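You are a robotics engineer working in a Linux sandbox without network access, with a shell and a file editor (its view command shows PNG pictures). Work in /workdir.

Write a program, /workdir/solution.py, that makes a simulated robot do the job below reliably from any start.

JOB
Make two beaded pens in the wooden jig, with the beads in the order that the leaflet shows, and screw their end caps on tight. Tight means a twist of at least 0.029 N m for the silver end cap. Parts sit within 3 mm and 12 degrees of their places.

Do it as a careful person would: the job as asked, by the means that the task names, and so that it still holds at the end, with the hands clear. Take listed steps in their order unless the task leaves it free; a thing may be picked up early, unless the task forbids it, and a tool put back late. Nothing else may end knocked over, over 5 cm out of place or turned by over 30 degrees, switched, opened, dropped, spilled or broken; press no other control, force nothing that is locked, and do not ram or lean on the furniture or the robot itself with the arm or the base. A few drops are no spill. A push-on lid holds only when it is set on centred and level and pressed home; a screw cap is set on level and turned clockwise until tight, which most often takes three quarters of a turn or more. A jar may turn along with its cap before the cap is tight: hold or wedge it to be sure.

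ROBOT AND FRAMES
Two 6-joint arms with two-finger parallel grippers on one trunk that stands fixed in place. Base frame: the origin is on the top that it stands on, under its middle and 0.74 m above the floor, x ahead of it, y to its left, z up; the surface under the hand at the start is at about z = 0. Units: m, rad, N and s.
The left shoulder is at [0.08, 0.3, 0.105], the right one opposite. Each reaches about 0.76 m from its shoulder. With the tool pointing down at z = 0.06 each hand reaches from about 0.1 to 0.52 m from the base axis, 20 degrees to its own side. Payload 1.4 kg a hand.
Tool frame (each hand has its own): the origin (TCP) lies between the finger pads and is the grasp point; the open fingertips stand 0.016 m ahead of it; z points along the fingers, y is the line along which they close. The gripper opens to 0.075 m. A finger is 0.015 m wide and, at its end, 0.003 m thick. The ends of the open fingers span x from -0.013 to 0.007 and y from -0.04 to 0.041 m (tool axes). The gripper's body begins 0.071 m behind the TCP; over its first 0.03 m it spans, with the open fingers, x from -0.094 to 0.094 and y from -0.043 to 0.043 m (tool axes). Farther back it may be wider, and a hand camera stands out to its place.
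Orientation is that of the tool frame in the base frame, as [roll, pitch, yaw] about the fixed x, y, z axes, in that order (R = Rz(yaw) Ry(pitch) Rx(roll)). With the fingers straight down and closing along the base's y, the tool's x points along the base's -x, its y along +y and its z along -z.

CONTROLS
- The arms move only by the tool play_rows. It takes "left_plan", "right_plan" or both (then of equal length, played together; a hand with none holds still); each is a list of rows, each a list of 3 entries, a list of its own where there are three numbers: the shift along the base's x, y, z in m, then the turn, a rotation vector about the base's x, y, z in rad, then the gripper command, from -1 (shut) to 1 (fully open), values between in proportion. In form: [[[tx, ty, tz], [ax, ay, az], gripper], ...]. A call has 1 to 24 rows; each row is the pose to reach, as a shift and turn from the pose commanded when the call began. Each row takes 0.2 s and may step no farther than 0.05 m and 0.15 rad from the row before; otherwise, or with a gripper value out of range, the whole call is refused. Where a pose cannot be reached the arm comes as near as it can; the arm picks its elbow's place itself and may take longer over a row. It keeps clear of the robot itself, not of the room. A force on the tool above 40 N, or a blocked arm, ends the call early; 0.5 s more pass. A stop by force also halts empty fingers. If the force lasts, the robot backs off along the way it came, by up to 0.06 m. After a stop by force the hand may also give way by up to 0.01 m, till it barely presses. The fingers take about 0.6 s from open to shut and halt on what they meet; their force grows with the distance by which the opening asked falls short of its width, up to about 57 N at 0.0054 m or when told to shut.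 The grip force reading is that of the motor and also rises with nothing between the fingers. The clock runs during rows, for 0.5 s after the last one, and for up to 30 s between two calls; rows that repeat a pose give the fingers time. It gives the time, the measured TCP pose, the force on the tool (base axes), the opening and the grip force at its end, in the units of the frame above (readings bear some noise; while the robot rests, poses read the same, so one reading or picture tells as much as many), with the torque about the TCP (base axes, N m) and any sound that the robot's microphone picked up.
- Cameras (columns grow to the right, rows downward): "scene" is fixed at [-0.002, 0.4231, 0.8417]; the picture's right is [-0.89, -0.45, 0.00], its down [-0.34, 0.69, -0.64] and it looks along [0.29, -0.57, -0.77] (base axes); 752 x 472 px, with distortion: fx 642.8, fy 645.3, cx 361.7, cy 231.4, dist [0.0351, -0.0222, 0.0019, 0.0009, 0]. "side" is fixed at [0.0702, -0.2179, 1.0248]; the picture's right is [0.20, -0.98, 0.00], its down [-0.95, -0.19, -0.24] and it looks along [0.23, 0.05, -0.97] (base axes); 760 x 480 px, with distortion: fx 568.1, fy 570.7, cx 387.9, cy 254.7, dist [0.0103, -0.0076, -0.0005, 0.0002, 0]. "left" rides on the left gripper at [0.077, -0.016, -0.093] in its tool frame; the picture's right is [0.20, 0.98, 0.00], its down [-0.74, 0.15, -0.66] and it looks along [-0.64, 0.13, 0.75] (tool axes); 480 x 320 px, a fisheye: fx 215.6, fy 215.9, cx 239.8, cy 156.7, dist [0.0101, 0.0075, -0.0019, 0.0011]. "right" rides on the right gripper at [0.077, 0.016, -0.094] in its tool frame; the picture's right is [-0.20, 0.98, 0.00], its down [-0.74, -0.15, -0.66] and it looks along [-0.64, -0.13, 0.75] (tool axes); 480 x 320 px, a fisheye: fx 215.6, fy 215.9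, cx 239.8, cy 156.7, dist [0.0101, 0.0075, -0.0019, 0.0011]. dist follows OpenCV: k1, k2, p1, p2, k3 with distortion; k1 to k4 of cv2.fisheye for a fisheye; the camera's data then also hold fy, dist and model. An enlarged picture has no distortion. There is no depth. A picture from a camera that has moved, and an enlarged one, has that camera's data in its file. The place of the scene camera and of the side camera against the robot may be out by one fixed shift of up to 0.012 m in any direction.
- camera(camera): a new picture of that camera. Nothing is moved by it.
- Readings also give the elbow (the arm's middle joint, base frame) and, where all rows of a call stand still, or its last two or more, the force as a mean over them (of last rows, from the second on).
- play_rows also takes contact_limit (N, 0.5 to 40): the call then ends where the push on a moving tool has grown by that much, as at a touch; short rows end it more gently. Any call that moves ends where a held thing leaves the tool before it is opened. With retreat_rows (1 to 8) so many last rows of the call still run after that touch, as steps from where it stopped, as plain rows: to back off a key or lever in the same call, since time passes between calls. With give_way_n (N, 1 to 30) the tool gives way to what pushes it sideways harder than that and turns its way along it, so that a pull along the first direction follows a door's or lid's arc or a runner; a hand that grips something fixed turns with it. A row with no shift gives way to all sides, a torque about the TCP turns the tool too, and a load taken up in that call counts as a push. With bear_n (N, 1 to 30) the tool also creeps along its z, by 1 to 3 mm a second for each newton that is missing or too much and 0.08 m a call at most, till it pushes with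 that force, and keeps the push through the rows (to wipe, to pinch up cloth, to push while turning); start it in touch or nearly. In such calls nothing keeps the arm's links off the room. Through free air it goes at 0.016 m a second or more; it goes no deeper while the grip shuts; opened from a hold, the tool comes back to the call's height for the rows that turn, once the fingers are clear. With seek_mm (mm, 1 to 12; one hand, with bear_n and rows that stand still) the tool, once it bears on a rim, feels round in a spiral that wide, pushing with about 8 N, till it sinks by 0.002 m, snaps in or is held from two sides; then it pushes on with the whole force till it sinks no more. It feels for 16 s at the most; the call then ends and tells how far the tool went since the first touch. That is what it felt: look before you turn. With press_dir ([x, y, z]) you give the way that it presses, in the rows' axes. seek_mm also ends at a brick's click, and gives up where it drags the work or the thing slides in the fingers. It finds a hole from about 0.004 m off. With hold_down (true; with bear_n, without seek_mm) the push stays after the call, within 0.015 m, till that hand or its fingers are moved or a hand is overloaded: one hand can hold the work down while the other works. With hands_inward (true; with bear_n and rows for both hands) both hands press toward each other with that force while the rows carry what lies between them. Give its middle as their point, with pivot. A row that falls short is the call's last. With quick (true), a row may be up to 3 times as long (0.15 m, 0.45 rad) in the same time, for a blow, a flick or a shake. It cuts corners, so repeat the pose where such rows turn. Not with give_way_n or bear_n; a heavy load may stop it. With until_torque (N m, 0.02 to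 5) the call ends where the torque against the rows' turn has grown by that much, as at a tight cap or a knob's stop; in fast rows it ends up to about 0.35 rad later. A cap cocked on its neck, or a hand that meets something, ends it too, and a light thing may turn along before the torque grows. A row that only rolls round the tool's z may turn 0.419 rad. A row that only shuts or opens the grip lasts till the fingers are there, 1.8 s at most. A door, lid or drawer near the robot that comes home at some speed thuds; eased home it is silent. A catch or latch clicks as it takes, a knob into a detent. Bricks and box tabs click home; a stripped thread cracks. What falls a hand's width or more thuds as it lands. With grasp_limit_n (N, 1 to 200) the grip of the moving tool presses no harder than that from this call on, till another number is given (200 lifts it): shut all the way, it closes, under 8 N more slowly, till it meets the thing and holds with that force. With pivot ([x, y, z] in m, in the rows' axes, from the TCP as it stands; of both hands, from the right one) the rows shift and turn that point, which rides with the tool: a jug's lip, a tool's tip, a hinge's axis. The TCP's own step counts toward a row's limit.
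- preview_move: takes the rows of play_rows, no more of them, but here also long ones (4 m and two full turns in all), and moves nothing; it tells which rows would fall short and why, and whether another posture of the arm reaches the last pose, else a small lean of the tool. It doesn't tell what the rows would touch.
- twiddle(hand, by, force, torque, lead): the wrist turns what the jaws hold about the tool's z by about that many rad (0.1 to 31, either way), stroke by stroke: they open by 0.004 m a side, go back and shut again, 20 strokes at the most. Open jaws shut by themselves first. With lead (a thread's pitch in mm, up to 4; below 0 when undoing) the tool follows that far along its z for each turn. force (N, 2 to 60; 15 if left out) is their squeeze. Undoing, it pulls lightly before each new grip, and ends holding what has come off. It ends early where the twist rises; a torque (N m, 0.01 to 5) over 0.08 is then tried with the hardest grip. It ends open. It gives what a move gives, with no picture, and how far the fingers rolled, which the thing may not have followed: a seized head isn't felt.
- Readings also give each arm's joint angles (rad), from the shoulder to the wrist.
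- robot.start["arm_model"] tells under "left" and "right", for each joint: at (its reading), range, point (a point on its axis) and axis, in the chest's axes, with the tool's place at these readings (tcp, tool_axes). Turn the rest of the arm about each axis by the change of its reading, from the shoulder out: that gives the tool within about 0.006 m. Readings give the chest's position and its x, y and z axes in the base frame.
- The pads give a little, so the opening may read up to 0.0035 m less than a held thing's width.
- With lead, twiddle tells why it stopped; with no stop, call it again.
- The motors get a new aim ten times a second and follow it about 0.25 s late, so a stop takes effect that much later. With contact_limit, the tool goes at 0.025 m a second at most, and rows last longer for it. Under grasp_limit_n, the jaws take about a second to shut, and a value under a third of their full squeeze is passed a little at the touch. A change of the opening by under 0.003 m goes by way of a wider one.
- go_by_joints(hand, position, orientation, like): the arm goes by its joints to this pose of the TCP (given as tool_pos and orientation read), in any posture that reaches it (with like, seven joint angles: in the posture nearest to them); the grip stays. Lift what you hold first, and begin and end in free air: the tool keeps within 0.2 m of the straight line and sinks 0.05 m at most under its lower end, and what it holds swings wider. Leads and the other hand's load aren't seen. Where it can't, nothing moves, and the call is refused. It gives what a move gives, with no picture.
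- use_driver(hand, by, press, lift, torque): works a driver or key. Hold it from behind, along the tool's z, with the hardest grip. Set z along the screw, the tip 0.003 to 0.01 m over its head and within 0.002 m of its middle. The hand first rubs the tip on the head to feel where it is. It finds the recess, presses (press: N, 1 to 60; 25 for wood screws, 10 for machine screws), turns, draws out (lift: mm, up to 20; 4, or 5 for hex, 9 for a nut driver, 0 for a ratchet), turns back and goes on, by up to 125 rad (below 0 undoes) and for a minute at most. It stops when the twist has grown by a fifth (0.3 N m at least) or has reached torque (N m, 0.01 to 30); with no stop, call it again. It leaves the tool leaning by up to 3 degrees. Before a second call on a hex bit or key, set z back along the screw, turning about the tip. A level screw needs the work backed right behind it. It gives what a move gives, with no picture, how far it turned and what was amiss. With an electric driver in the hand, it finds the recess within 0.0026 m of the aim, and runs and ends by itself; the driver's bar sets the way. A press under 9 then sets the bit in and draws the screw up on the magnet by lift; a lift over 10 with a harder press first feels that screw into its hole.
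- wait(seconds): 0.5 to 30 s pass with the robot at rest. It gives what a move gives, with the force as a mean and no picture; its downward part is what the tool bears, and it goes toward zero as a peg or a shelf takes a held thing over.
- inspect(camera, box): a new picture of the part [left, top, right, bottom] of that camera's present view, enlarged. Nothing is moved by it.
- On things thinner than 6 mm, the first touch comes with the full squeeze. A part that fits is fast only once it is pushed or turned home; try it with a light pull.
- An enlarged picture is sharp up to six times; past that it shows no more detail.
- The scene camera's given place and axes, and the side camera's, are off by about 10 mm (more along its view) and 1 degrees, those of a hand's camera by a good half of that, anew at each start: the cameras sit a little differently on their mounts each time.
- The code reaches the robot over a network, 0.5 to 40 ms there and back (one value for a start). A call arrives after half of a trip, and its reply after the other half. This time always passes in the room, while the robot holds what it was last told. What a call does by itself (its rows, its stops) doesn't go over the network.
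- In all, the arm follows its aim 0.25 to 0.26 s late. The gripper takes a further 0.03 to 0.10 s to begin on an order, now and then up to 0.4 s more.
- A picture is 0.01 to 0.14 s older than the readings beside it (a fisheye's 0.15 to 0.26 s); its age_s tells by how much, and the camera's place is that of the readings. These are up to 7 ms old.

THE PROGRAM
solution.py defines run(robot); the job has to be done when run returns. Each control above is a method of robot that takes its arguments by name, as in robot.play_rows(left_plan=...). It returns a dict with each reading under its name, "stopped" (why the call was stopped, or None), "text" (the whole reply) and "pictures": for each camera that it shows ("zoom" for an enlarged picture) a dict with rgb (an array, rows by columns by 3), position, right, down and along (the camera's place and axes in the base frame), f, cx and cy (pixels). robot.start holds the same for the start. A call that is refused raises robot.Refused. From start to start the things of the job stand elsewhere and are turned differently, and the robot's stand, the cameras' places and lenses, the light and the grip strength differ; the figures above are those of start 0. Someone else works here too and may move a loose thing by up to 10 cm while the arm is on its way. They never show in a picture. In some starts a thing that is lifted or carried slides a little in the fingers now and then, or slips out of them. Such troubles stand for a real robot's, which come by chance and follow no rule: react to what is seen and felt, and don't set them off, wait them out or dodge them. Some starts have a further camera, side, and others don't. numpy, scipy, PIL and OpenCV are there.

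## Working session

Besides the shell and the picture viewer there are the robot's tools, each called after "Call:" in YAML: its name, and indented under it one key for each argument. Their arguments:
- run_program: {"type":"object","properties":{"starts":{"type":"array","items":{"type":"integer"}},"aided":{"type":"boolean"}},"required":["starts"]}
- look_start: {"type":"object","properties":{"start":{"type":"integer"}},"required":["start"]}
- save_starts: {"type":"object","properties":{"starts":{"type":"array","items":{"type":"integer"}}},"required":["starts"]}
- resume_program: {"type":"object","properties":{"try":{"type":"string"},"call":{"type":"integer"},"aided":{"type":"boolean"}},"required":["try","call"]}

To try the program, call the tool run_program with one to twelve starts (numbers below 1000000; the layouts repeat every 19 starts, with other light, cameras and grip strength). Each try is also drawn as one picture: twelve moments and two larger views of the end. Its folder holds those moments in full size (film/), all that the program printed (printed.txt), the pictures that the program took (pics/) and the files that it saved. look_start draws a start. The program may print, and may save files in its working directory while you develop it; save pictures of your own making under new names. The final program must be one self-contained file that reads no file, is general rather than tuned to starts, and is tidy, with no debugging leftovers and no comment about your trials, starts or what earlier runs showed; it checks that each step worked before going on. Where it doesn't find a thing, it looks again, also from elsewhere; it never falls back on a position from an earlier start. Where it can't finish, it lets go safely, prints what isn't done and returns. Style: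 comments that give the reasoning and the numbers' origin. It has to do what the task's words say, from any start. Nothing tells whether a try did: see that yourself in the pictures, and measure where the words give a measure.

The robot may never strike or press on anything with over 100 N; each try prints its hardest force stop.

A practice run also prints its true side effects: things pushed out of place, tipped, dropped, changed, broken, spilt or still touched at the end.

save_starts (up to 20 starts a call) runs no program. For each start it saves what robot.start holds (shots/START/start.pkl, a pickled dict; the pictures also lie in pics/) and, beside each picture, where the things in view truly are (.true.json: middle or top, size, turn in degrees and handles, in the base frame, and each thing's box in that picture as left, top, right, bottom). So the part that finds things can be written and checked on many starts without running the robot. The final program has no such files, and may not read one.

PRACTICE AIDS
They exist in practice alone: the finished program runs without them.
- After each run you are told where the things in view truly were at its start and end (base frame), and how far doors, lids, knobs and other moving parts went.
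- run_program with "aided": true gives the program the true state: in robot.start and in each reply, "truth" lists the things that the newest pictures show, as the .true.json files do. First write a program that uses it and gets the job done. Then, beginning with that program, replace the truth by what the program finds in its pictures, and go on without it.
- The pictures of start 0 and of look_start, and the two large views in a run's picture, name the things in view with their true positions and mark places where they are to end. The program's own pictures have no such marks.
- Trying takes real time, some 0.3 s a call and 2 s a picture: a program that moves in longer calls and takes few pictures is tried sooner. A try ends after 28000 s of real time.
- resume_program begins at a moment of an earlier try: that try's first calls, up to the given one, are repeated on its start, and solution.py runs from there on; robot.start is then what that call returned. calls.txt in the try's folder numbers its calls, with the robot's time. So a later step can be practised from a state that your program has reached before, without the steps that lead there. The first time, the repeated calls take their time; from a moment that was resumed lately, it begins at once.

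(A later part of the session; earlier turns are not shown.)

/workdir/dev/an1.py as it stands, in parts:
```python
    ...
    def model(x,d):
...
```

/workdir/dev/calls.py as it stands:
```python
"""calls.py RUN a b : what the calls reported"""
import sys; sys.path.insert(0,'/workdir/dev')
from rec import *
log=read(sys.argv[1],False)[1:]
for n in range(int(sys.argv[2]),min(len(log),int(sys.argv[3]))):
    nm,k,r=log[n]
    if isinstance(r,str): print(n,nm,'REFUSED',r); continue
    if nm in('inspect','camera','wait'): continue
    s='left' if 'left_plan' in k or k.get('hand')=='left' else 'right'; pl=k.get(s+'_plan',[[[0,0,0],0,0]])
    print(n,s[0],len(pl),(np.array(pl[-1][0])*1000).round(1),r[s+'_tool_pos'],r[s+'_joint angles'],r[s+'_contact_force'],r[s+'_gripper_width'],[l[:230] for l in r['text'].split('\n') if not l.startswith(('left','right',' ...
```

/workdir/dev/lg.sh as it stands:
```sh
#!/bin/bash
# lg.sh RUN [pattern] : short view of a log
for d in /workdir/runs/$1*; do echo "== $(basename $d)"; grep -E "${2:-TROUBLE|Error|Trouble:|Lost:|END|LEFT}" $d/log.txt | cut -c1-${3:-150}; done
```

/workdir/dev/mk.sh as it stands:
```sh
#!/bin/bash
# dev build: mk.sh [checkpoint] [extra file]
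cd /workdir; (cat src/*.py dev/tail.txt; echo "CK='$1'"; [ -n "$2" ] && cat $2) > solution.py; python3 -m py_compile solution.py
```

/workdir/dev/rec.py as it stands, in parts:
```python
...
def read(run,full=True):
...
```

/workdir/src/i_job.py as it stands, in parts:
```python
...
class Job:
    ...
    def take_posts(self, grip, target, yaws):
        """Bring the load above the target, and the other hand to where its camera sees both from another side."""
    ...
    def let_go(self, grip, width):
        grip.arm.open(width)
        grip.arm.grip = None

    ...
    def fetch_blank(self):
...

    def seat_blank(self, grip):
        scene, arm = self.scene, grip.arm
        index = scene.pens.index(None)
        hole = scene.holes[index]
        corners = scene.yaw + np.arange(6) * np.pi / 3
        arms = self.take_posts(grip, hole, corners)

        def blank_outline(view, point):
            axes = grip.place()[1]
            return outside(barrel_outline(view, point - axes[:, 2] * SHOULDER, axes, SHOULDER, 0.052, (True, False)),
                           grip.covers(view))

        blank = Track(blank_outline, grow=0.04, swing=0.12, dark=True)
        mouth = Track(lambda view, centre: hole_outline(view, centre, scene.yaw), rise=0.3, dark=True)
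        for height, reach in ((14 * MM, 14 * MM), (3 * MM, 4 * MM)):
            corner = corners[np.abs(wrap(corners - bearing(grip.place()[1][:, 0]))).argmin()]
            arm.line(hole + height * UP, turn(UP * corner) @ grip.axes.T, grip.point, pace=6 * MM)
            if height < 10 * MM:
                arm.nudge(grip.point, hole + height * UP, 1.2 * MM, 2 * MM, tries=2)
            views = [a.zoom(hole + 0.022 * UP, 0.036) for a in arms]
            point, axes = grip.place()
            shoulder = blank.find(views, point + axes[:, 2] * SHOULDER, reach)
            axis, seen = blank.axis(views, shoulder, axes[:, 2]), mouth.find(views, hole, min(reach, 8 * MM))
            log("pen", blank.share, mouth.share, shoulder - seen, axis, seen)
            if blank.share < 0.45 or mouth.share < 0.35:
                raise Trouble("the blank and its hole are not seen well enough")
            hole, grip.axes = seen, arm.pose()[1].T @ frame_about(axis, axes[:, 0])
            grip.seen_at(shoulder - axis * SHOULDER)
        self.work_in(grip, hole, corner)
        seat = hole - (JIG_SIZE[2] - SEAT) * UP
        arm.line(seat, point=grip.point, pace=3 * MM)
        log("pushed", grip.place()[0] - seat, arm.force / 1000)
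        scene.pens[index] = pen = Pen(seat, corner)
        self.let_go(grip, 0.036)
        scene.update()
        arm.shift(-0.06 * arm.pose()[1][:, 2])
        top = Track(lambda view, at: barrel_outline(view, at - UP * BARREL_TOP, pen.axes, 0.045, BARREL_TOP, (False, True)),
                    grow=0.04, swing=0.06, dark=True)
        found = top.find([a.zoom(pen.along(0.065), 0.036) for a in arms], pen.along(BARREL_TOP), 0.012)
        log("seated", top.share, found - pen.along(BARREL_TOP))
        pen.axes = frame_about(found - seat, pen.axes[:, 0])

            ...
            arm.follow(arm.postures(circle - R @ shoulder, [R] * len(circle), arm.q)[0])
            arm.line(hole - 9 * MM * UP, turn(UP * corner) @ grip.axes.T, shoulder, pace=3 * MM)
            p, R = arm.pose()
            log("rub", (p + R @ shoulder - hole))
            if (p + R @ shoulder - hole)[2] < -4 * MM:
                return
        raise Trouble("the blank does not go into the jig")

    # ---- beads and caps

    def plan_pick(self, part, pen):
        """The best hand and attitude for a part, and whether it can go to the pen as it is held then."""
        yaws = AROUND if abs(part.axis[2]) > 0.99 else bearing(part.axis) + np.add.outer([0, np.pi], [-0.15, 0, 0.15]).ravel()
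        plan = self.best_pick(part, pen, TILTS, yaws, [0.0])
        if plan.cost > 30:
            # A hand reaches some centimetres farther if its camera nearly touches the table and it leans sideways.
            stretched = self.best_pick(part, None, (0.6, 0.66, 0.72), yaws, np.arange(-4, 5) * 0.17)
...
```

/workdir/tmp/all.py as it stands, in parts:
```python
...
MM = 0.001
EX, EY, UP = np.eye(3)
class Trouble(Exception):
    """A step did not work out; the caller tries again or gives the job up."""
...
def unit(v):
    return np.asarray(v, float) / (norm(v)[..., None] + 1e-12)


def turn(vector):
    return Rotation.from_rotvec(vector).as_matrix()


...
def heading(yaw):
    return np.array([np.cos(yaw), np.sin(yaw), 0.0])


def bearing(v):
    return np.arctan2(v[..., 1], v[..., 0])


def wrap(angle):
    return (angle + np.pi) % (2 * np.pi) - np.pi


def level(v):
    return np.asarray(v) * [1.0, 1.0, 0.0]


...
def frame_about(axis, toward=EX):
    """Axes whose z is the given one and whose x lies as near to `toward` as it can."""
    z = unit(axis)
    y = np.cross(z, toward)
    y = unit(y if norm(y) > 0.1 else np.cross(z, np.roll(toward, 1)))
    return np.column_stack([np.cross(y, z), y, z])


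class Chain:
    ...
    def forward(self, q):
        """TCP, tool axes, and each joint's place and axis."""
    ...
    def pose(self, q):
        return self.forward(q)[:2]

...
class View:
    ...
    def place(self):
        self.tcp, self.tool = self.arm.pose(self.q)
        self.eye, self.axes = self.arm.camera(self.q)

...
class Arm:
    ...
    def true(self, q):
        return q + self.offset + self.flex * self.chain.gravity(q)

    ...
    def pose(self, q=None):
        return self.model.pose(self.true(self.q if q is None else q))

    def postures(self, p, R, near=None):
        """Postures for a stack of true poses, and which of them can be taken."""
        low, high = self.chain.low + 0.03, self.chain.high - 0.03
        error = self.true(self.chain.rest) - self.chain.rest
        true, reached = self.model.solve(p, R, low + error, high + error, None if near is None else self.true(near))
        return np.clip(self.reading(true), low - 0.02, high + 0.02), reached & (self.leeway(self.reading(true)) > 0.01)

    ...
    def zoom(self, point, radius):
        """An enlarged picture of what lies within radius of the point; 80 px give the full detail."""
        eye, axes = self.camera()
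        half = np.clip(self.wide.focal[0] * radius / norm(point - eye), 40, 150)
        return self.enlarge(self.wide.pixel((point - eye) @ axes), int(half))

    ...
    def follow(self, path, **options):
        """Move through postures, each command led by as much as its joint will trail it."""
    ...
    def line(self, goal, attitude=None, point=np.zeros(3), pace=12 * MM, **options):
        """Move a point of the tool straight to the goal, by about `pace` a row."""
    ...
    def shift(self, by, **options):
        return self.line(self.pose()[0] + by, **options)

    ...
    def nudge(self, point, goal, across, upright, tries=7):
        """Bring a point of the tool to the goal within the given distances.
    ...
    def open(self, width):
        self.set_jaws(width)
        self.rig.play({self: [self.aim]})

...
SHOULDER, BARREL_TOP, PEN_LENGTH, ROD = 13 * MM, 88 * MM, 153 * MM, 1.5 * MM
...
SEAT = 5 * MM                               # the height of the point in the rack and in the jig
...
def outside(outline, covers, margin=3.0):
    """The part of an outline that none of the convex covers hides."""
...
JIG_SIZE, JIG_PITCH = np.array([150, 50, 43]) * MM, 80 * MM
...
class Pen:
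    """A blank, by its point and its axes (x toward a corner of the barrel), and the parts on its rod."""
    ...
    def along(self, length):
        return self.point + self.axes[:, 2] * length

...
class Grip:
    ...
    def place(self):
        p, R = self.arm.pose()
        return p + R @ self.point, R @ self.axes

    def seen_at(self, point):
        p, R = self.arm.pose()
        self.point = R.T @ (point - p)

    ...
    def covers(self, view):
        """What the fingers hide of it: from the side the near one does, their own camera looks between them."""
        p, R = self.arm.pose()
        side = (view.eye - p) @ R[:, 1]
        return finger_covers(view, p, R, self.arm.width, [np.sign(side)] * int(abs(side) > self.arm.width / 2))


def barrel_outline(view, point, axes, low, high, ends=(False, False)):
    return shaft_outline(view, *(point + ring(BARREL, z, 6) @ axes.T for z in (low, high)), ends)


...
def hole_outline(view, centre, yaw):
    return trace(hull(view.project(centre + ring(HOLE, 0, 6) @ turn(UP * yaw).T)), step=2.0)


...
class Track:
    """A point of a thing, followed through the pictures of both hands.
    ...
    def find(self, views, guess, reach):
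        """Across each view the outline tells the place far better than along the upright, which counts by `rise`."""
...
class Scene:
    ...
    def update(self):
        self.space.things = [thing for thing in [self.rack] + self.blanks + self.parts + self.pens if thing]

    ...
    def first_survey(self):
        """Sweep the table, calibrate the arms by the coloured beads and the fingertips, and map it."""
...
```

View /workdir/tmp/m.png

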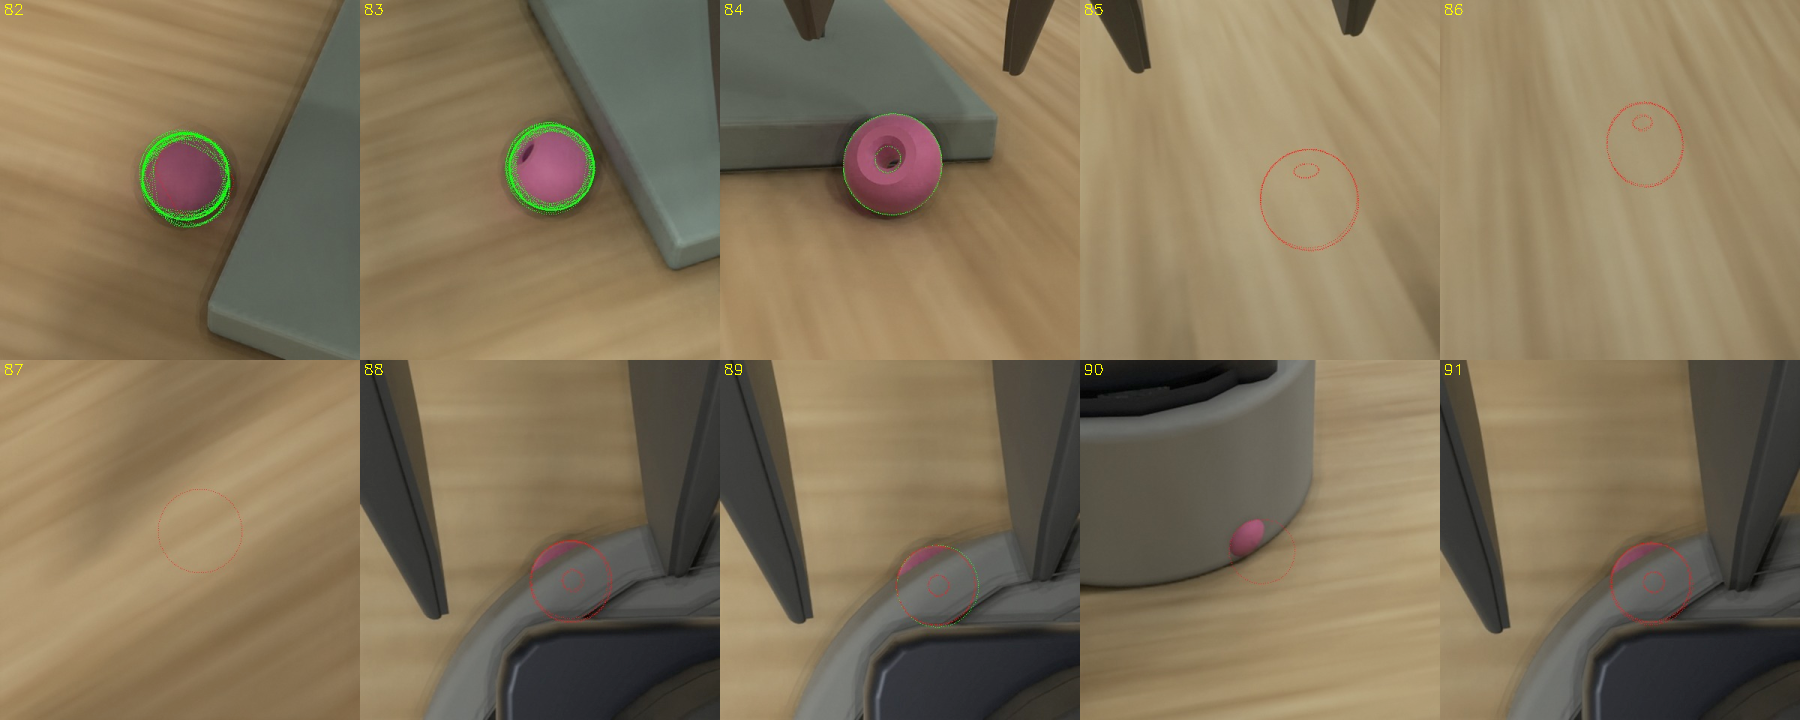

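```bash
cd /workdir; sed -i "s/if nm in('inspect','camera','wait'): continue/if nm in('inspect','camera','wait','preview_move'): continue/" dev/calls.py; python3 - <<'EOF'
p='src/i_job.py'; s=open(p).read()
def between(a,b,new):
    global s
    i=s.index(a); j=s.index(b,i); s=s[:i]+new+s[j:]
between('    def seat_blank','    # ---- beads and caps','''    def seat_blank(self, grip):
        scene, arm = self.scene, grip.arm
        index = scene.pens.index(None)
        hole, corners = scene.holes[index], scene.yaw + np.arange(6) * np.pi / 3
        arms = self.take_posts(grip, hole, corners)
        corner = corners[np.abs(wrap(corners - bearing(grip.place()[1][:, 0]))).argmin()]

        def blank_outline(view, shoulder):
            point, axes = grip.place()
            sunk = max(hole[2] + 2 * MM - point[2] - SHOULDER, 0)
            outline = barrel_outline(view, shoulder - axes[:, 2] * SHOULDER, axes, SHOULDER + sunk, 0.052, (not sunk, False))
            return outside(outline, grip.covers(view))

        blank = Track(blank_outline, grow=0.04, swing=0.2, dark=True)
        mouth = Track(lambda view, centre: hole_outline(view, centre, scene.yaw), rise=0.3, dark=True)

        def measure(reach):
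            """See how the blank sits in the fingers, in which it turns at a push of 2 N, and where the hole is."""
            nonlocal hole
            views = [a.zoom(hole + 0.022 * UP, 0.036) for a in arms]
            point, axes = grip.place()
            shoulder = blank.find(views, point + axes[:, 2] * SHOULDER, reach)
            axis = blank.axis(views, shoulder, axes[:, 2])
            above = point[2] > hole[2] - 5 * MM
            seen = mouth.find(views, hole, min(reach, 8 * MM)) if above else hole
            log("pen", blank.share, mouth.share, shoulder - seen, axis, axis - axes[:, 2])
            if blank.share < 0.45 or mouth.share < 0.35:
                arms[1].barred.append(arms[1].q)
                raise Trouble("the blank and its hole are not seen well enough")
            if not above:
                shoulder = shoulder + axis * (axis @ (point - shoulder) + SHOULDER)
            hole, grip.axes = seen, arm.pose()[1].T @ frame_about(axis, axes[:, 0])
            grip.seen_at(shoulder - axis * SHOULDER)

        def stand(height, **options):
            arm.line(hole + height * UP, turn(UP * corner) @ grip.axes.T, grip.point, **options)

        for side in (1, -1, 1, -1):
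            stand(14 * MM, pace=6 * MM)
            measure(14 * MM)
            stand(3 * MM, pace=6 * MM)
            arm.nudge(grip.point, hole + 3 * MM * UP, 1.2 * MM, 2 * MM, tries=2)
            measure(4 * MM)
            if self.work_in(grip, hole, corner, side):
                break
        else:
            stand(14 * MM, pace=6 * MM)
            raise Trouble("the blank does not go into the jig")
        measure(6 * MM)
        stand(-SHOULDER - 8 * MM, pace=3 * MM)
        stand(SEAT - JIG_SIZE[2], pace=3 * MM)
        seat = hole - (JIG_SIZE[2] - SEAT) * UP
        log("pushed", grip.place()[0] - seat, arm.force / 1000)
        scene.pens[index] = pen = Pen(seat, corner)
        self.let_go(grip, 0.036)
        scene.update()
        arm.shift(-0.06 * arm.pose()[1][:, 2])
        top = Track(lambda view, at: barrel_outline(view, at - UP * BARREL_TOP, pen.axes, 0.045, BARREL_TOP, (False, True)),
                    grow=0.04, swing=0.06, dark=True)
        found = top.find([a.zoom(pen.along(0.065), 0.036) for a in arms], pen.along(BARREL_TOP), 0.012)
        log("seated", top.share, found - pen.along(BARREL_TOP))
        pen.axes = frame_about(found - seat, pen.axes[:, 0])

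    def work_in(self, grip, hole, corner, side):
        pass

''')
open(p,'w').write(s)
EOF
cat > tmp/t4.py <<'EOF'
VAR=[0]; FIRST=[True]
def work_in(self, grip, hole, corner, side):
    v=VAR[0]; arm, shoulder = grip.arm, grip.point + grip.axes[:, 2] * SHOULDER
    upright=turn(UP*corner)@grip.axes.T
    fwd=unit(level(upright[:,2])); fwd=heading(corner+np.round(wrap(bearing(fwd)-corner)/(np.pi/3))*np.pi/3); sid=np.cross(UP,fwd)*side
    wrist=arm.model.forward(arm.true(arm.q))[2][3]; u=unit(hole-wrist); t=-unit(UP-u*u[2])
    if v in (0,1):   # sideways lean, sideways rub, fore-aft dither
        lean,press,push,d=[(0.13,6,8,2.5),(0.18,5,6,2.0)][v]
        R=turn(lean*np.cross(UP,sid))@upright
        pts=[(-3,0),(-3,0),(2,0),(push,0),(push,d),(push,d),(push,0),(push,-d),(push,-d),(push,0),(push,d),(push,0),(push,0)]
        path=[hole+press*MM*t+a*MM*sid+b*MM*fwd for a,b in pts]
    else:
        press,d,push=[(5,3.5,8),(6,3,7)][v-2]
        way=unit(sid*0.866+fwd*0.5*[1,-1][v-2]); R=turn(0.13*np.cross(UP,way))@upright
        a0=np.arctan2(way@sid,way@fwd); ang=a0+np.radians(np.r_[180,180:-361:-30])
        path=[hole+press*MM*t+push*MM*np.sin(a)*sid+d*MM*np.cos(a)*fwd for a in ang]
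    arm.line(hole+3*MM*UP,R,shoulder)
    arm.follow(arm.postures(path-R@shoulder,[R]*len(path),arm.q)[0])
    p,A=arm.pose(); mid=p+A@shoulder-hole
    arm.line(hole+5*MM*t-5*MM*UP,upright,shoulder,pace=3*MM)
    p,A=arm.pose(); end=p+A@shoulder-hole; F=np.array([fwd,sid,UP])
    log('RUB',v,int(FIRST[0]),arm.side,F@mid,F@end,'u',u[2]); FIRST[0]=False
    if end[2]>-2.7*MM: VAR[0]=(v+1)%4
    return end[2]<-2.7*MM
Job.work_in=work_in
def DEV(job):
    sc=job.scene; sc.first_survey(); job.fetch_blank(); keep=list(sc.blanks); hs=list(sc.holes)
    for n in range(16):
        VAR[0]=(n//2)%4; FIRST[0]=True
        sc.holes=[hs[n%2],hs[1-n%2]]; sc.pens=[None,None]
        grip=next(a.grip for a in job.rig.arms if a.grip)
        for k in range(2):
            try: job.seat_blank(grip); break
            except Trouble as e: log('TROUBLE',e)
        pen=sc.pens[0]; sc.pens=[None,None]; sc.blanks=[pen]; pen.axes=turn(UP*sc.yaw); sc.update(); job.fetch_blank()
EOF
dev/mk.sh "" tmp/t4.py
```

```text
(no output)
```

Call:
run_program:
  starts: [146,108,109,135]

```text
start 146: the program ran to its end; ended at 399 s after 393 calls; force stops 0; side effects: pen blank is still touched; picture: runs/046_start146/film.png
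truly, at the start (base frame, m): pen blank middle [0.471, 0.302, 0.082], turned -113.0 degrees; purple round bead middle [0.167, 0.367, 0.008], turned 45.0 degrees; black daisy bead middle [0.307, 0.326, 0.019], turned -162.0 degrees; yellow drum bead middle [0.235, 0.18, 0.007], turned 14.0 degrees; pink round bead middle [0.289, 0.2, 0.007], turned -110.0 degrees; pen blank middle [0.441, 0.237, 0.082], turned -113.0 degrees; purple round bead middle [0.357, -0.203, 0.008], turned -74.0 degrees; black daisy bead middle [0.398, -0.14, 0.009], turned -13.0 degrees; yellow drum bead middle [0.1, 0.026, 0.007], turned -82.0 degrees; pink round bead middle [0.367, -0.031, 0.007], turned -88.0 degrees; silver end cap middle [0.359, 0.371, 0.006], turned -87.0 degrees; silver end cap middle [0.396, 0.056, 0.007], turned -153.0 degrees; pen blank rack middle [0.456, 0.27, 0.02], turned -113.0 degrees; bead board middle [0.273, 0.306, 0.008], turned -90.0 degrees; bearing cover middle [0.315, 0.45, 0.005], turned -87.0 degrees; catch tray middle [0.43, 0.475, 0.009], turned -90.0 degrees
truly, at the end (base frame, m): pen blank middle [0.467, 0.303, 0.082], turned -113.0 degrees; purple round bead middle [0.167, 0.367, 0.008], turned 45.0 degrees; black daisy bead middle [0.307, 0.326, 0.019], turned -162.0 degrees; yellow drum bead middle [0.235, 0.18, 0.007], turned 14.0 degrees; pink round bead middle [0.289, 0.2, 0.007], turned -110.0 degrees; pen blank middle [0.272, 0.101, 0.132], turned -90.0 degrees; purple round bead middle [0.357, -0.203, 0.008], turned -74.0 degrees; black daisy bead middle [0.398, -0.14, 0.009], turned -13.0 degrees; yellow drum bead middle [0.1, 0.026, 0.007], turned -82.0 degrees; pink round bead middle [0.367, -0.031, 0.007], turned -88.0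 degrees; silver end cap middle [0.359, 0.371, 0.006], turned -87.0 degrees; silver end cap middle [0.396, 0.056, 0.007], turned -153.0 degrees; bead board middle [0.255, -0.14, 0.008], turned -90.0 degrees; leaflet middle [0.543, -0.033, 0.133], turned -88.0 degrees; bead board middle [0.273, 0.306, 0.008], turned -90.0 degrees; pen blank rack middle [0.455, 0.27, 0.02], turned -113.0 degrees

start 108: the program ran to its end; ended at 199 s after 203 calls; force stops 0; side effects: pen blank is still touched; picture: runs/046_start108/film.png
truly, at the start (base frame, m): pen blank middle [0.471, 0.302, 0.082], turned -113.0 degrees; purple round bead middle [0.167, 0.367, 0.008], turned 45.0 degrees; black daisy bead middle [0.307, 0.326, 0.019], turned -162.0 degrees; yellow drum bead middle [0.235, 0.18, 0.007], turned 14.0 degrees; pink round bead middle [0.289, 0.2, 0.007], turned -110.0 degrees; pen blank middle [0.441, 0.237, 0.082], turned -113.0 degrees; purple round bead middle [0.357, -0.203, 0.008], turned -74.0 degrees; black daisy bead middle [0.398, -0.14, 0.009], turned -13.0 degrees; yellow drum bead middle [0.1, 0.026, 0.007], turned -82.0 degrees; pink round bead middle [0.367, -0.031, 0.007], turned -88.0 degrees; silver end cap middle [0.359, 0.371, 0.006], turned -87.0 degrees; silver end cap middle [0.396, 0.056, 0.007], turned -153.0 degrees; pen blank rack middle [0.456, 0.27, 0.02], turned -113.0 degrees; bead board middle [0.273, 0.306, 0.008], turned -90.0 degrees; bearing cover middle [0.315, 0.45, 0.005], turned -87.0 degrees; catch tray middle [0.43, 0.475, 0.009], turned -90.0 degrees
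truly, at the end (base frame, m): pen blank middle [0.469, 0.302, 0.082], turned -113.0 degrees; purple round bead middle [0.167, 0.367, 0.008], turned 45.0 degrees; black daisy bead middle [0.307, 0.326, 0.019], turned -162.0 degrees; yellow drum bead middle [0.235, 0.18, 0.007], turned 14.0 degrees; pink round bead middle [0.289, 0.2, 0.007], turned -110.0 degrees; pen blank middle [0.273, 0.102, 0.131], turned -151.0 degrees; purple round bead middle [0.357, -0.203, 0.008], turned -74.0 degrees; black daisy bead middle [0.398, -0.14, 0.009], turned -13.0 degrees; yellow drum bead middle [0.1, 0.026, 0.007], turned -82.0 degrees; pink round bead middle [0.367, -0.031, 0.007], turned -88.0 degrees; silver end cap middle [0.359, 0.371, 0.006], turned -87.0 degrees; silver end cap middle [0.396, 0.056, 0.007], turned -153.0 degrees; bead board middle [0.255, -0.14, 0.008], turned -90.0 degrees; bead board middle [0.273, 0.306, 0.008], turned -90.0 degrees; leaflet middle [0.543, -0.033, 0.133], turned -88.0 degrees; pen blank rack middle [0.456, 0.269, 0.02], turned -113.0 degrees

start 109: the program ran to its end; ended at 222 s after 216 calls; force stops 0; side effects: pen blank is still touched; picture: runs/046_start109/film.png
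truly, at the start (base frame, m): pen blank middle [0.494, 0.061, 0.082], turned -91.0 degrees; purple round bead middle [0.68, -0.014, 0.008], turned -6.0 degrees; black daisy bead middle [0.203, 0.09, 0.009], turned 160.0 degrees; yellow drum bead middle [0.354, 0.058, 0.017], turned 152.0 degrees; pink round bead middle [0.272, 0.071, 0.007], turned 15.0 degrees; pen blank middle [0.489, -0.01, 0.082], turned -91.0 degrees; purple round bead middle [0.257, -0.397, 0.008], turned 179.0 degrees; black daisy bead middle [0.209, -0.328, 0.009], turned 114.0 degrees; yellow drum bead middle [0.298, -0.135, 0.007], turned 2.0 degrees; pink round bead middle [0.251, -0.073, 0.007], turned -136.0 degrees; silver end cap middle [0.406, 0.149, 0.007], turned 59.0 degrees; silver end cap middle [0.234, -0.243, 0.007], turned 45.0 degrees; bearing cover middle [0.415, 0.31, 0.005], turned -93.0 degrees; bearing cover middle [0.415, 0.25, 0.005], turned -87.0 degrees; bead board middle [0.355, -0.34, 0.008], turned -90.0 degrees; crank handle middle [0.287, 0.271, 0.009], turned -90.0 degrees
truly, at the end (base frame, m): pen blank middle [0.374, -0.099, 0.131], turned 150.0 degrees; purple round bead middle [0.68, -0.014, 0.008], turned -6.0 degrees; black daisy bead middle [0.203, 0.09, 0.009], turned 160.0 degrees; yellow drum bead middle [0.354, 0.058, 0.017], turned 152.0 degrees; pink round bead middle [0.272, 0.071, 0.007], turned 15.0 degrees; pen blank middle [0.49, -0.008, 0.082], turned -92.0 degrees; purple round bead middle [0.257, -0.397, 0.008], turned 179.0 degrees; black daisy bead middle [0.209, -0.328, 0.009], turned 114.0 degrees; yellow drum bead middle [0.298, -0.135, 0.007], turned 2.0 degrees; pink round bead middle [0.251, -0.073, 0.007], turned -136.0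 degrees; silver end cap middle [0.406, 0.149, 0.007], turned 59.0 degrees; silver end cap middle [0.234, -0.243, 0.007], turned 45.0 degrees; bead board middle [0.37, 0.048, 0.008], turned -83.0 degrees; pen blank rack middle [0.491, 0.026, 0.02], turned -91.0 degrees; bearing cover middle [0.415, 0.25, 0.005], turned -87.0 degrees; crank handle middle [0.287, 0.271, 0.009], turned -90.0 degrees

start 135: the program ran to its end; ended at 227 s after 223 calls; force stops 0; side effects: pen blank is still touched; picture: runs/046_start135/film.png
truly, at the start (base frame, m): pen blank middle [0.483, 0.256, 0.082], turned -70.0 degrees; purple round bead middle [0.616, 0.264, 0.008], turned -115.0 degrees; black daisy bead middle [0.491, 0.081, 0.009], turned 81.0 degrees; yellow drum bead middle [0.326, 0.191, 0.017], turned -151.0 degrees; pink round bead middle [0.443, 0.109, 0.007], turned -141.0 degrees; pen blank middle [0.506, 0.188, 0.082], turned -70.0 degrees; purple round bead middle [0.183, -0.159, 0.008], turned -56.0 degrees; black daisy bead middle [0.303, 0.084, 0.009], turned 143.0 degrees; yellow drum bead middle [0.386, -0.292, 0.007], turned 84.0 degrees; pink round bead middle [0.211, -0.235, 0.007], turned -69.0 degrees; silver end cap middle [0.479, -0.071, 0.007], turned 84.0 degrees; silver end cap middle [0.448, -0.108, 0.007], turned -5.0 degrees; bearing cover middle [0.415, 0.4, 0.005], turned -87.0 degrees; pen blank rack middle [0.494, 0.222, 0.02], turned -70.0 degrees; bead board middle [0.315, 0.21, 0.008], turned -73.0 degrees; bead board middle [0.412, -0.183, 0.008], turned -96.0 degrees
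truly, at the end (base frame, m): pen blank middle [0.481, 0.255, 0.082], turned -70.0 degrees; purple round bead middle [0.616, 0.264, 0.008], turned -115.0 degrees; black daisy bead middle [0.491, 0.081, 0.009], turned 81.0 degrees; yellow drum bead middle [0.326, 0.191, 0.017], turned -151.0 degrees; pink round bead middle [0.443, 0.109, 0.007], turned -141.0 degrees; pen blank middle [0.374, 0.052, 0.13], turned -150.0 degrees; purple round bead middle [0.183, -0.159, 0.008], turned -56.0 degrees; black daisy bead middle [0.303, 0.084, 0.009], turned 143.0 degrees; yellow drum bead middle [0.386, -0.292, 0.007], turned 84.0 degrees; pink round bead middle [0.211, -0.235, 0.007], turned -69.0 degrees; silver end cap middle [0.479, -0.071, 0.007], turned 84.0 degrees; silver end cap middle [0.448, -0.108, 0.007], turned -5.0 degrees; bead board middle [0.412, -0.183, 0.008], turned -96.0 degrees; bead board middle [0.315, 0.21, 0.008], turned -73.0 degrees; pen blank rack middle [0.494, 0.222, 0.02], turned -70.0 degrees; leaflet middle [0.624, -0.149, 0.133], turned -89.0 degrees
```

```bash
cd /workdir; dev/lg.sh 046 'RUB|TROUBLE|Error|Lost|seated|pushed' 150; sed -n 1,40p runs/046_start108/log.txt | cut -c1-150
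```

```text
== 046_start108
78/78s f11 RUB 0 1 left [-0.2 2.5 1.7] [-0.0 0.4 -4.2] u -0.873
83/82s f13 pushed [0.3 0.1 0.5] [-0.5 0.5 0.9]
88/85s f15 seated 0.908 [1.0 -0.6 0.6]
113/108s f20 RUB 0 1 left [-0.6 2.5 2.0] [0.8 0.3 -0.0] u -0.881
125/120s f24 RUB 1 0 left [-0.5 1.4 1.3] [0.3 0.5 0.5] u -0.876
138/133s f28 RUB 2 0 left [0.2 0.8 1.2] [-0.1 0.1 -2.0] u -0.877
149/145s f32 RUB 3 0 left [-0.4 2.0 1.4] [0.8 0.4 0.3] u -0.879
150/147s f32 TROUBLE the blank does not go into the jig
164/159s f36 RUB 0 0 left [-1.0 2.5 3.0] [0.5 -0.0 0.2] u -0.878
177/171s f40 RUB 1 0 left [-0.3 0.6 1.6] [0.7 0.4 0.2] u -0.879
190/184s f44 RUB 2 0 left [0.4 0.1 0.9] [0.6 -0.3 0.1] u -0.874
202/197s f48 RUB 3 0 left [-0.1 1.0 1.4] [1.3 -0.4 0.4] u -0.875
203/199s f48 TROUBLE the blank does not go into the jig
AttributeError: 'NoneType' object has no attribute 'axes' and no __dict__ for setting new attributes
== 046_start109
78/79s f11 RUB 0 1 left [-0.6 1.2 2.2] [0.1 0.2 1.0] u -0.889
91/91s f15 RUB 1 0 left [-0.2 -0.4 -0.9] [-0.5 -0.0 -4.2] u -0.887
96/95s f17 pushed [0.5 -0.2 0.3] [-1.9 1.9 1.5]
101/98s f19 seated 0.924 [-0.4 -0.1 1.6]
128/131s f24 RUB 0 1 right [-0.6 1.6 0.9] [-0.1 0.3 -0.0] u -0.875
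139/142s f28 RUB 1 0 right [0.4 1.2 1.4] [0.0 -0.1 -0.3] u -0.878
151/156s f32 RUB 2 0 right [-0.3 -0.1 1.0] [-0.3 0.1 0.2] u -0.874
162/168s f36 RUB 3 0 right [-1.1 2.1 1.8] [0.2 0.4 -0.0] u -0.878
163/169s f36 TROUBLE the blank does not go into the jig
180/184s f40 RUB 0 0 right [-0.3 1.7 1.1] [0.2 -0.1 -0.2] u -0.872
191/194s f44 RUB 1 0 right [-0.7 1.8 1.5] [-0.3 0.6 0.2] u -0.878
204/208s f48 RUB 2 0 right [0.3 -0.7 0.7] [-0.0 -0.1 0.3] u -0.874
215/220s f52 RUB 3 0 right [-1.4 2.2 1.9] [-0.0 0.4 0.2] u -0.876
216/222s f52 TROUBLE the blank does not go into the jig
AttributeError: 'NoneType' object has no attribute 'axes' and no __dict__ for setting new attributes
== 046_start135
78/81s f11 RUB 0 1 left [-0.1 1.8 1.1] [-0.0 0.1 0.2] u -0.893
90/93s f15 RUB 1 0 left [-0.8 1.1 1.1] [0.0 1.1 0.2] u -0.895
101/105s f19 RUB 2 0 left [-0.6 -0.5 -0.4] [-0.4 -0.4 -6.4] u -0.893
106/109s f21 pushed [0.6 0.3 2.1] [-0.4 -1.0 1.4]
111/113s f23 seated 0.856 [0.2 -0.3 1.2]
136/136s f28 RUB 0 1 left [-0.3 2.1 1.0] [0.9 0.3 -0.1] u -0.885
148/148s f32 RUB 1 0 left [-0.9 1.1 1.3] [0.5 0.2 -0.0] u -0.885
159/160s f36 RUB 2 0 left [-0.2 0.9 0.6] [0.7 0.4 0.1] u -0.882
170/172s f40 RUB 3 0 left [-0.9 1.4 0.9] [1.1 0.4 0.2] u -0.884
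171/174s f40 TROUBLE the blank does not go into the jig
187/188s f44 RUB 0 0 left [-0.0 2.1 0.9] [0.6 0.5 0.1] u -0.882
198/198s f48 RUB 1 0 left [-0.7 1.2 1.4] [-0.2 0.4 0.1] u -0.881
209/211s f52 RUB 2 0 left [-0.1 0.2 0.5] [0.4 -0.4 -0.2] u -0.88
222/225s f56 RUB 3 0 left [-0.9 0.9 1.5] [0.8 0.2 0.3] u -0.878
223/226s f56 TROUBLE the blank does not go into the jig
AttributeError: 'NoneType' object has no attribute 'axes' and no __dict__ for setting new attributes
== 046_start146
80/79s f11 RUB 0 1 left [-0.5 1.5 2.1] [0.2 -0.6 0.2] u -0.886
91/90s f15 RUB 1 0 left [-0.5 1.2 1.1] [0.2 0.2 0.3] u -0.885
103/102s f19 RUB 2 0 left [-0.0 1.0 1.4] [-0.3 0.2 0.1] u -0.885
116/116s f23 RUB 3 0 left [-1.9 0.8 1.5] [-0.2 -0.1 -1.5] u -0.887
117/118s f23 TROUBLE the blank does not go into the jig
134/133s f27 RUB 0 0 left [-0.2 1.5 0.9] [-0.1 -0.1 -4.4] u -0.885
139/137s f29 pushed [0.8 -0.2 0.9] [-0.2 -0.9 1.0]
144/140s f31 seated 0.902 [-0.1 -0.1 0.0]
168/163s f36 RUB 0 1 left [-0.9 2.3 2.3] [0.7 0.1 0.3] u -0.876
179/174s f40 RUB 1 0 left [-1.5 1.7 1.1] [0.3 0.6 -0.0] u -0.875
190/186s f44 RUB 2 0 left [0.9 1.6 1.0] [0.8 0.5 0.2] u -0.875
201/198s f48 RUB 3 0 left [-1.1 1.8 1.2] [0.5 0.6 0.3] u -0.877
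202/199s f48 TROUBLE the blank does not go into the jig
219/214s f52 RUB 0 0 left [-0.8 2.3 2.3] [-0.6 0.2 -4.1] u -0.874
224/218s f54 pushed [-0.1 0.1 0.4] [0.5 -1.5 3.2]
229/221s f56 seated 0.896 [-0.5 -0.1 0.3]
255/256s f61 RUB 1 1 left [-0.4 0.8 1.1] [0.1 -0.6 -0.0] u -0.895
266/268s f65 RUB 2 0 left [0.2 0.0 0.7] [0.7 -0.0 -0.0] u -0.89
277/280s f69 RUB 3 0 left [-0.4 2.1 1.8] [-0.1 -0.0 -3.0] u -0.892
282/285s f71 pushed [1.0 -0.0 3.3] [0.2 -0.8 1.3]
287/288s f73 seated 0.897 [1.2 -0.5 0.2]
310/311s f78 RUB 1 1 left [-0.5 1.8 1.7] [0.1 0.5 0.4] u -0.871
321/324s f82 RUB 2 0 left [0.2 0.9 0.7] [0.3 0.7 0.1] u -0.868
332/336s f86 RUB 3 0 left [-0.8 2.1 2.1] [0.7 0.3 0.4] u -0.867
343/347s f90 RUB 0 0 left [-0.8 1.3 1.3] [0.3 0.3 0.3] u -0.867
344/348s f90 TROUBLE the blank does not go into the jig
359/362s f94 RUB 1 0 left [0.1 1.3 2.4] [1.4 -0.5 0.8] u -0.868
370/374s f98 RUB 2 0 left [0.7 0.6 0.6] [1.0 0.4 0.3] u -0.869
381/386s f102 RUB 3 0 left [-0.9 2.0 3.1] [0.7 0.1 0.3] u -0.867
392/397s f106 RUB 0 0 left [-1.0 2.0 2.4] [0.3 0.5 0.4] u -0.867
393/399s f106 TROUBLE the blank does not go into the jig
AttributeError: 'NoneType' object has no attribute 'axes' and no __dict__ for setting new attributes
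53/41s f6 chart pur357,-202 pur169,368 dai312,326 dai402,-140 yel236,181 yel103,29 pin367,-30 pin292,202 end364,374 end400,56 [444.0 238.0 5.0] [474.0
57/53s f7 blank 0.863 [1.0 0.1 2.1]
62/58s f7 width 0.0105
71/70s f9 pen 0.947 0.802 [1.4 1.4 26.8] [22.3 -9.3 999.7] [20.3 -9.9 -0.3]
75/72s f11 pen 0.952 0.835 [-1.1 -0.2 15.7] [2.9 0.7 1000.0] [-2.9 1.2 0.0]
78/78s f11 RUB 0 1 left [-0.2 2.5 1.7] [-0.0 0.4 -4.2] u -0.873
81/79s f13 pen 0.976 0.835 [-0.3 0.5 -3.6] [-11.4 17.2 999.8] [2.4 -0.3 0.0]
83/82s f13 pushed [0.3 0.1 0.5] [-0.5 0.5 0.9]
88/85s f15 seated 0.908 [1.0 -0.6 0.6]
92/87s f16 blank 0.864 [4.1 -1.7 0.3]
95/91s f16 width 0.0097
104/99s f18 pen 0.939 0.951 [-3.1 2.9 25.4] [18.5 -4.4 999.8] [12.4 3.0 -0.1]
110/103s f20 pen 0.931 0.851 [-0.8 0.6 15.4] [11.5 -5.1 999.9] [3.7 -1.2 -0.0]
113/108s f20 RUB 0 1 left [-0.6 2.5 2.0] [0.8 0.3 -0.0] u -0.881
117/111s f22 pen 0.936 0.925 [0.6 0.5 24.7] [2.7 -5.8 1000.0] [0.4 -3.6 -0.0]
122/114s f24 pen 0.933 0.864 [-0.7 0.2 16.2] [-4.0 -0.2 1000.0] [-2.8 2.6 -0.0]
125/120s f24 RUB 1 0 left [-0.5 1.4 1.3] [0.3 0.5 0.5] u -0.876
129/122s f26 pen 0.939 0.906 [-0.1 1.5 24.5] [4.8 -9.0 999.9] [1.8 -4.1 -0.0]
135/126s f28 pen 0.915 0.872 [-1.4 -0.3 15.9] [0.9 -1.2 1000.0] [-1.6 2.3 0.0]
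138/133s f28 RUB 2 0 left [0.2 0.8 1.2] [-0.1 0.1 -2.0] u -0.877
142/136s f30 pen 0.928 0.892 [-0.5 0.7 25.0] [4.0 -6.8 1000.0] [0.5 -3.3 -0.0]
146/138s f32 pen 0.919 0.867 [-0.2 0.3 15.3] [9.6 -2.1 1000.0] [2.0 1.3 -0.0]
149/145s f32 RUB 3 0 left [-0.4 2.0 1.4] [0.8 0.4 0.3] u -0.879
150/147s f32 TROUBLE the blank does not go into the jig
156/150s f34 pen 0.92 0.946 [0.2 0.3 27.5] [0.4 -4.1 1000.0] [-2.2 -0.8 0.0]
161/153s f36 pen 0.913 0.865 [-1.2 -0.3 15.4] [6.4 -2.5 1000.0] [1.8 1.3 -0.0]
164/159s f36 RUB 0 0 left [-1.0 2.5 3.0] [0.5 -0.0 0.2] u -0.878
168/161s f38 pen 0.926 0.902 [-0.6 1.1 24.6] [2.4 -8.9 1000.0] [-1.8 -2.3 -0.0]
174/165s f40 pen 0.907 0.927 [0.2 -0.6 18.3] [4.6 5.7 1000.0] [0.5 1.4 -0.0]
177/171s f40 RUB 1 0 left [-0.3 0.6 1.6] [0.7 0.4 0.2] u -0.879
181/173s f42 pen 0.926 0.871 [0.5 1.3 25.2] [1.2 -6.4 1000.0] [0.9 -2.3 -0.0]
187/177s f44 pen 0.914 0.921 [-0.3 -0.1 16.7] [-7.0 1.7 1000.0] [-0.5 2.4 -0.0]
190/184s f44 RUB 2 0 left [0.4 0.1 0.9] [0.6 -0.3 0.1] u -0.874
194/187s f46 pen 0.915 0.923 [-1.4 1.1 24.0] [1.7 -5.4 1000.0] [-0.9 -1.0 -0.0]
199/190s f48 pen 0.909 0.889 [1.1 1.2 15.6] [-1.0 0.5 1000.0] [0.4 1.5 0.0]
202/197s f48 RUB 3 0 left [-0.1 1.0 1.4] [1.3 -0.4 0.4] u -0.875
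203/199s f48 TROUBLE the blank does not go into the jig
203/199s f48 Traceback (most recent call last):
  File "solution.py", line 2055, in run
    (DEV if 'DEV' in globals() else Job.do)(job)
```

```bash
cd /workdir; cat > tmp/t4.py <<'EOF'
VAR=[0]; FIRST=[True]
def work_in(self, grip, hole, corner, side):
    v=VAR[0] if FIRST[0] else 0; arm, shoulder = grip.arm, grip.point + grip.axes[:, 2] * SHOULDER
    upright=turn(UP*corner)@grip.axes.T
    fwd=unit(level(upright[:,2])); fwd=heading(corner+np.round(wrap(bearing(fwd)-corner)/(np.pi/3))*np.pi/3); sid=np.cross(UP,fwd)*side
    F=np.array([fwd,sid,UP]); out=[]
    def orbit(rf,rs,cf,z):
        ang=np.radians(60+np.r_[180:-361:-30]); return [(cf+rf*np.cos(a),rs*np.sin(a),z) for a in ang]
    way,lean,legs={
     0:((0.5,0.866),0.1,[[(0,0,-4),(0,0,-4),(-2.5,-4.3,-4)]+orbit(9,9,0,-4)+[(2,3.5,-4),(0,0,-4)]]),
     1:((0,1),0.2,[[(-1,-2,-1),(-3,-2,-5)],[(-3,3,-5),(-3,8,-5)],[(0,8,-5),(0,8,-5),(-3,8,-5),(-5.5,8,-5),(-5.5,8,-5),(-2,8,-5)]]),
     2:((0.5,0.866),0.2,[[(-1,-2,-1),(-4,-3,-5)],orbit(5,8,-2.5,-5)[:8],orbit(5,8,-2.5,-5)[8:]]),
     3:((1,0),0.2,[[(-2,0,-1),(-4.5,0,-4)],[(-2,0,-4),(1,0,-4)],[(1,4,-4),(1,4,-4),(1,0,-4),(1,-4,-4),(1,-4,-4),(1,0,-4)]]),
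     4:((-1,0),0.15,[[(1.5,0,-1),(-1,0,-5)],[(-4,0,-5),(-7,0,-5)],[(-7,4,-5),(-7,4,-5),(-7,0,-5),(-7,-4,-5),(-7,-4,-5),(-7,0,-5)]])}[v]
    R=turn(lean*np.cross(UP,np.r_[way,0]@F))@upright
    arm.line(hole+3*MM*UP,R,shoulder)
    for leg in legs:
        path=hole+np.array(leg)@F*MM
        arm.follow(arm.postures(path-R@shoulder,[R]*len(path),arm.q)[0])
        p,A=arm.pose(); out.append(F@(p+A@shoulder-hole))
    arm.line(hole-8*MM*UP-3*MM*fwd,upright,shoulder,pace=3*MM)
    p,A=arm.pose(); end=p+A@shoulder-hole
    log('RUB',v,int(FIRST[0]),arm.side[0],*out,'end',F@end,'OK' if end[2]<-2.7*MM else '-'); FIRST[0]=False
    return end[2]<-2.7*MM
Job.work_in=work_in
def DEV(job):
    sc=job.scene; sc.first_survey(); job.fetch_blank(); keep=list(sc.blanks); hs=list(sc.holes)
    for n in range(15):
        VAR[0]=(n+1)%5; FIRST[0]=True
        sc.holes=[hs[n%2],hs[1-n%2]]; sc.pens=[None,None]
        grip=next(a.grip for a in job.rig.arms if a.grip)
        for k in range(2):
            try: job.seat_blank(grip); break
            except Trouble as e: log('TROUBLE',e)
        pen=sc.pens[0]; sc.pens=[None,None]; sc.blanks=[pen]; pen.axes=turn(UP*sc.yaw); sc.update(); job.fetch_blank()
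EOF
dev/mk.sh "" tmp/t4.py
```

```text
(no output)
```

Call:
run_program:
  starts: [146,109]

```text
start 146: the program ran to its end; ended at 562 s after 553 calls; force stops 0; side effects: pen blank is still touched; picture: runs/047_start146/film.png
truly, at the start (base frame, m): pen blank middle [0.471, 0.302, 0.082], turned -113.0 degrees; purple round bead middle [0.167, 0.367, 0.008], turned 45.0 degrees; black daisy bead middle [0.307, 0.326, 0.019], turned -162.0 degrees; yellow drum bead middle [0.235, 0.18, 0.007], turned 14.0 degrees; pink round bead middle [0.289, 0.2, 0.007], turned -110.0 degrees; pen blank middle [0.441, 0.237, 0.082], turned -113.0 degrees; purple round bead middle [0.357, -0.203, 0.008], turned -74.0 degrees; black daisy bead middle [0.398, -0.14, 0.009], turned -13.0 degrees; yellow drum bead middle [0.1, 0.026, 0.007], turned -82.0 degrees; pink round bead middle [0.367, -0.031, 0.007], turned -88.0 degrees; silver end cap middle [0.359, 0.371, 0.006], turned -87.0 degrees; silver end cap middle [0.396, 0.056, 0.007], turned -153.0 degrees; pen blank rack middle [0.456, 0.27, 0.02], turned -113.0 degrees; bead board middle [0.273, 0.306, 0.008], turned -90.0 degrees; bearing cover middle [0.315, 0.45, 0.005], turned -87.0 degrees; catch tray middle [0.43, 0.475, 0.009], turned -90.0 degrees
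truly, at the end (base frame, m): pen blank middle [0.469, 0.302, 0.082], turned -113.0 degrees; purple round bead middle [0.167, 0.367, 0.008], turned 45.0 degrees; black daisy bead middle [0.307, 0.326, 0.019], turned -162.0 degrees; yellow drum bead middle [0.235, 0.18, 0.007], turned 14.0 degrees; pink round bead middle [0.289, 0.2, 0.007], turned -110.0 degrees; pen blank middle [0.275, 0.102, 0.135], turned 89.0 degrees; purple round bead middle [0.357, -0.203, 0.008], turned -74.0 degrees; black daisy bead middle [0.398, -0.14, 0.009], turned -13.0 degrees; yellow drum bead middle [0.1, 0.026, 0.007], turned -82.0 degrees; pink round bead middle [0.367, -0.031, 0.007], turned -88.0 degrees; silver end cap middle [0.359, 0.371, 0.006], turned -87.0 degrees; silver end cap middle [0.396, 0.056, 0.007], turned -153.0 degrees; bead board middle [0.255, -0.14, 0.008], turned -90.0 degrees; leaflet middle [0.543, -0.033, 0.133], turned -88.0 degrees; bead board middle [0.273, 0.306, 0.008], turned -90.0 degrees; pen blank rack middle [0.455, 0.27, 0.02], turned -113.0 degrees

start 109: the program ran to its end; ended at 390 s after 385 calls; force stops 0; side effects: none; picture: runs/047_start109/film.png
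truly, at the start (base frame, m): pen blank middle [0.494, 0.061, 0.082], turned -91.0 degrees; purple round bead middle [0.68, -0.014, 0.008], turned -6.0 degrees; black daisy bead middle [0.203, 0.09, 0.009], turned 160.0 degrees; yellow drum bead middle [0.354, 0.058, 0.017], turned 152.0 degrees; pink round bead middle [0.272, 0.071, 0.007], turned 15.0 degrees; pen blank middle [0.489, -0.01, 0.082], turned -91.0 degrees; purple round bead middle [0.257, -0.397, 0.008], turned 179.0 degrees; black daisy bead middle [0.209, -0.328, 0.009], turned 114.0 degrees; yellow drum bead middle [0.298, -0.135, 0.007], turned 2.0 degrees; pink round bead middle [0.251, -0.073, 0.007], turned -136.0 degrees; silver end cap middle [0.406, 0.149, 0.007], turned 59.0 degrees; silver end cap middle [0.234, -0.243, 0.007], turned 45.0 degrees; bearing cover middle [0.415, 0.31, 0.005], turned -93.0 degrees; bearing cover middle [0.415, 0.25, 0.005], turned -87.0 degrees; bead board middle [0.355, -0.34, 0.008], turned -90.0 degrees; crank handle middle [0.287, 0.271, 0.009], turned -90.0 degrees
truly, at the end (base frame, m): pen blank middle [0.249, -0.176, 0.006], turned 8.0 degrees; purple round bead middle [0.68, -0.014, 0.008], turned -6.0 degrees; black daisy bead middle [0.203, 0.09, 0.009], turned 160.0 degrees; yellow drum bead middle [0.354, 0.058, 0.017], turned 152.0 degrees; pink round bead middle [0.272, 0.071, 0.007], turned 15.0 degrees; pen blank middle [0.49, -0.009, 0.082], turned -91.0 degrees; purple round bead middle [0.257, -0.397, 0.008], turned 179.0 degrees; black daisy bead middle [0.209, -0.328, 0.009], turned 114.0 degrees; yellow drum bead middle [0.298, -0.135, 0.007], turned 2.0 degrees; pink round bead middle [0.251, -0.073, 0.007], turned -136.0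 degrees; silver end cap middle [0.406, 0.149, 0.007], turned 59.0 degrees; silver end cap middle [0.234, -0.243, 0.007], turned 45.0 degrees; bead board middle [0.355, -0.34, 0.008], turned -90.0 degrees; crank handle middle [0.287, 0.271, 0.009], turned -90.0 degrees; leaflet middle [0.596, -0.272, 0.133], turned -94.0 degrees; thumb nut middle [0.275, 0.44, 0.008], turned 90.0 degrees
```

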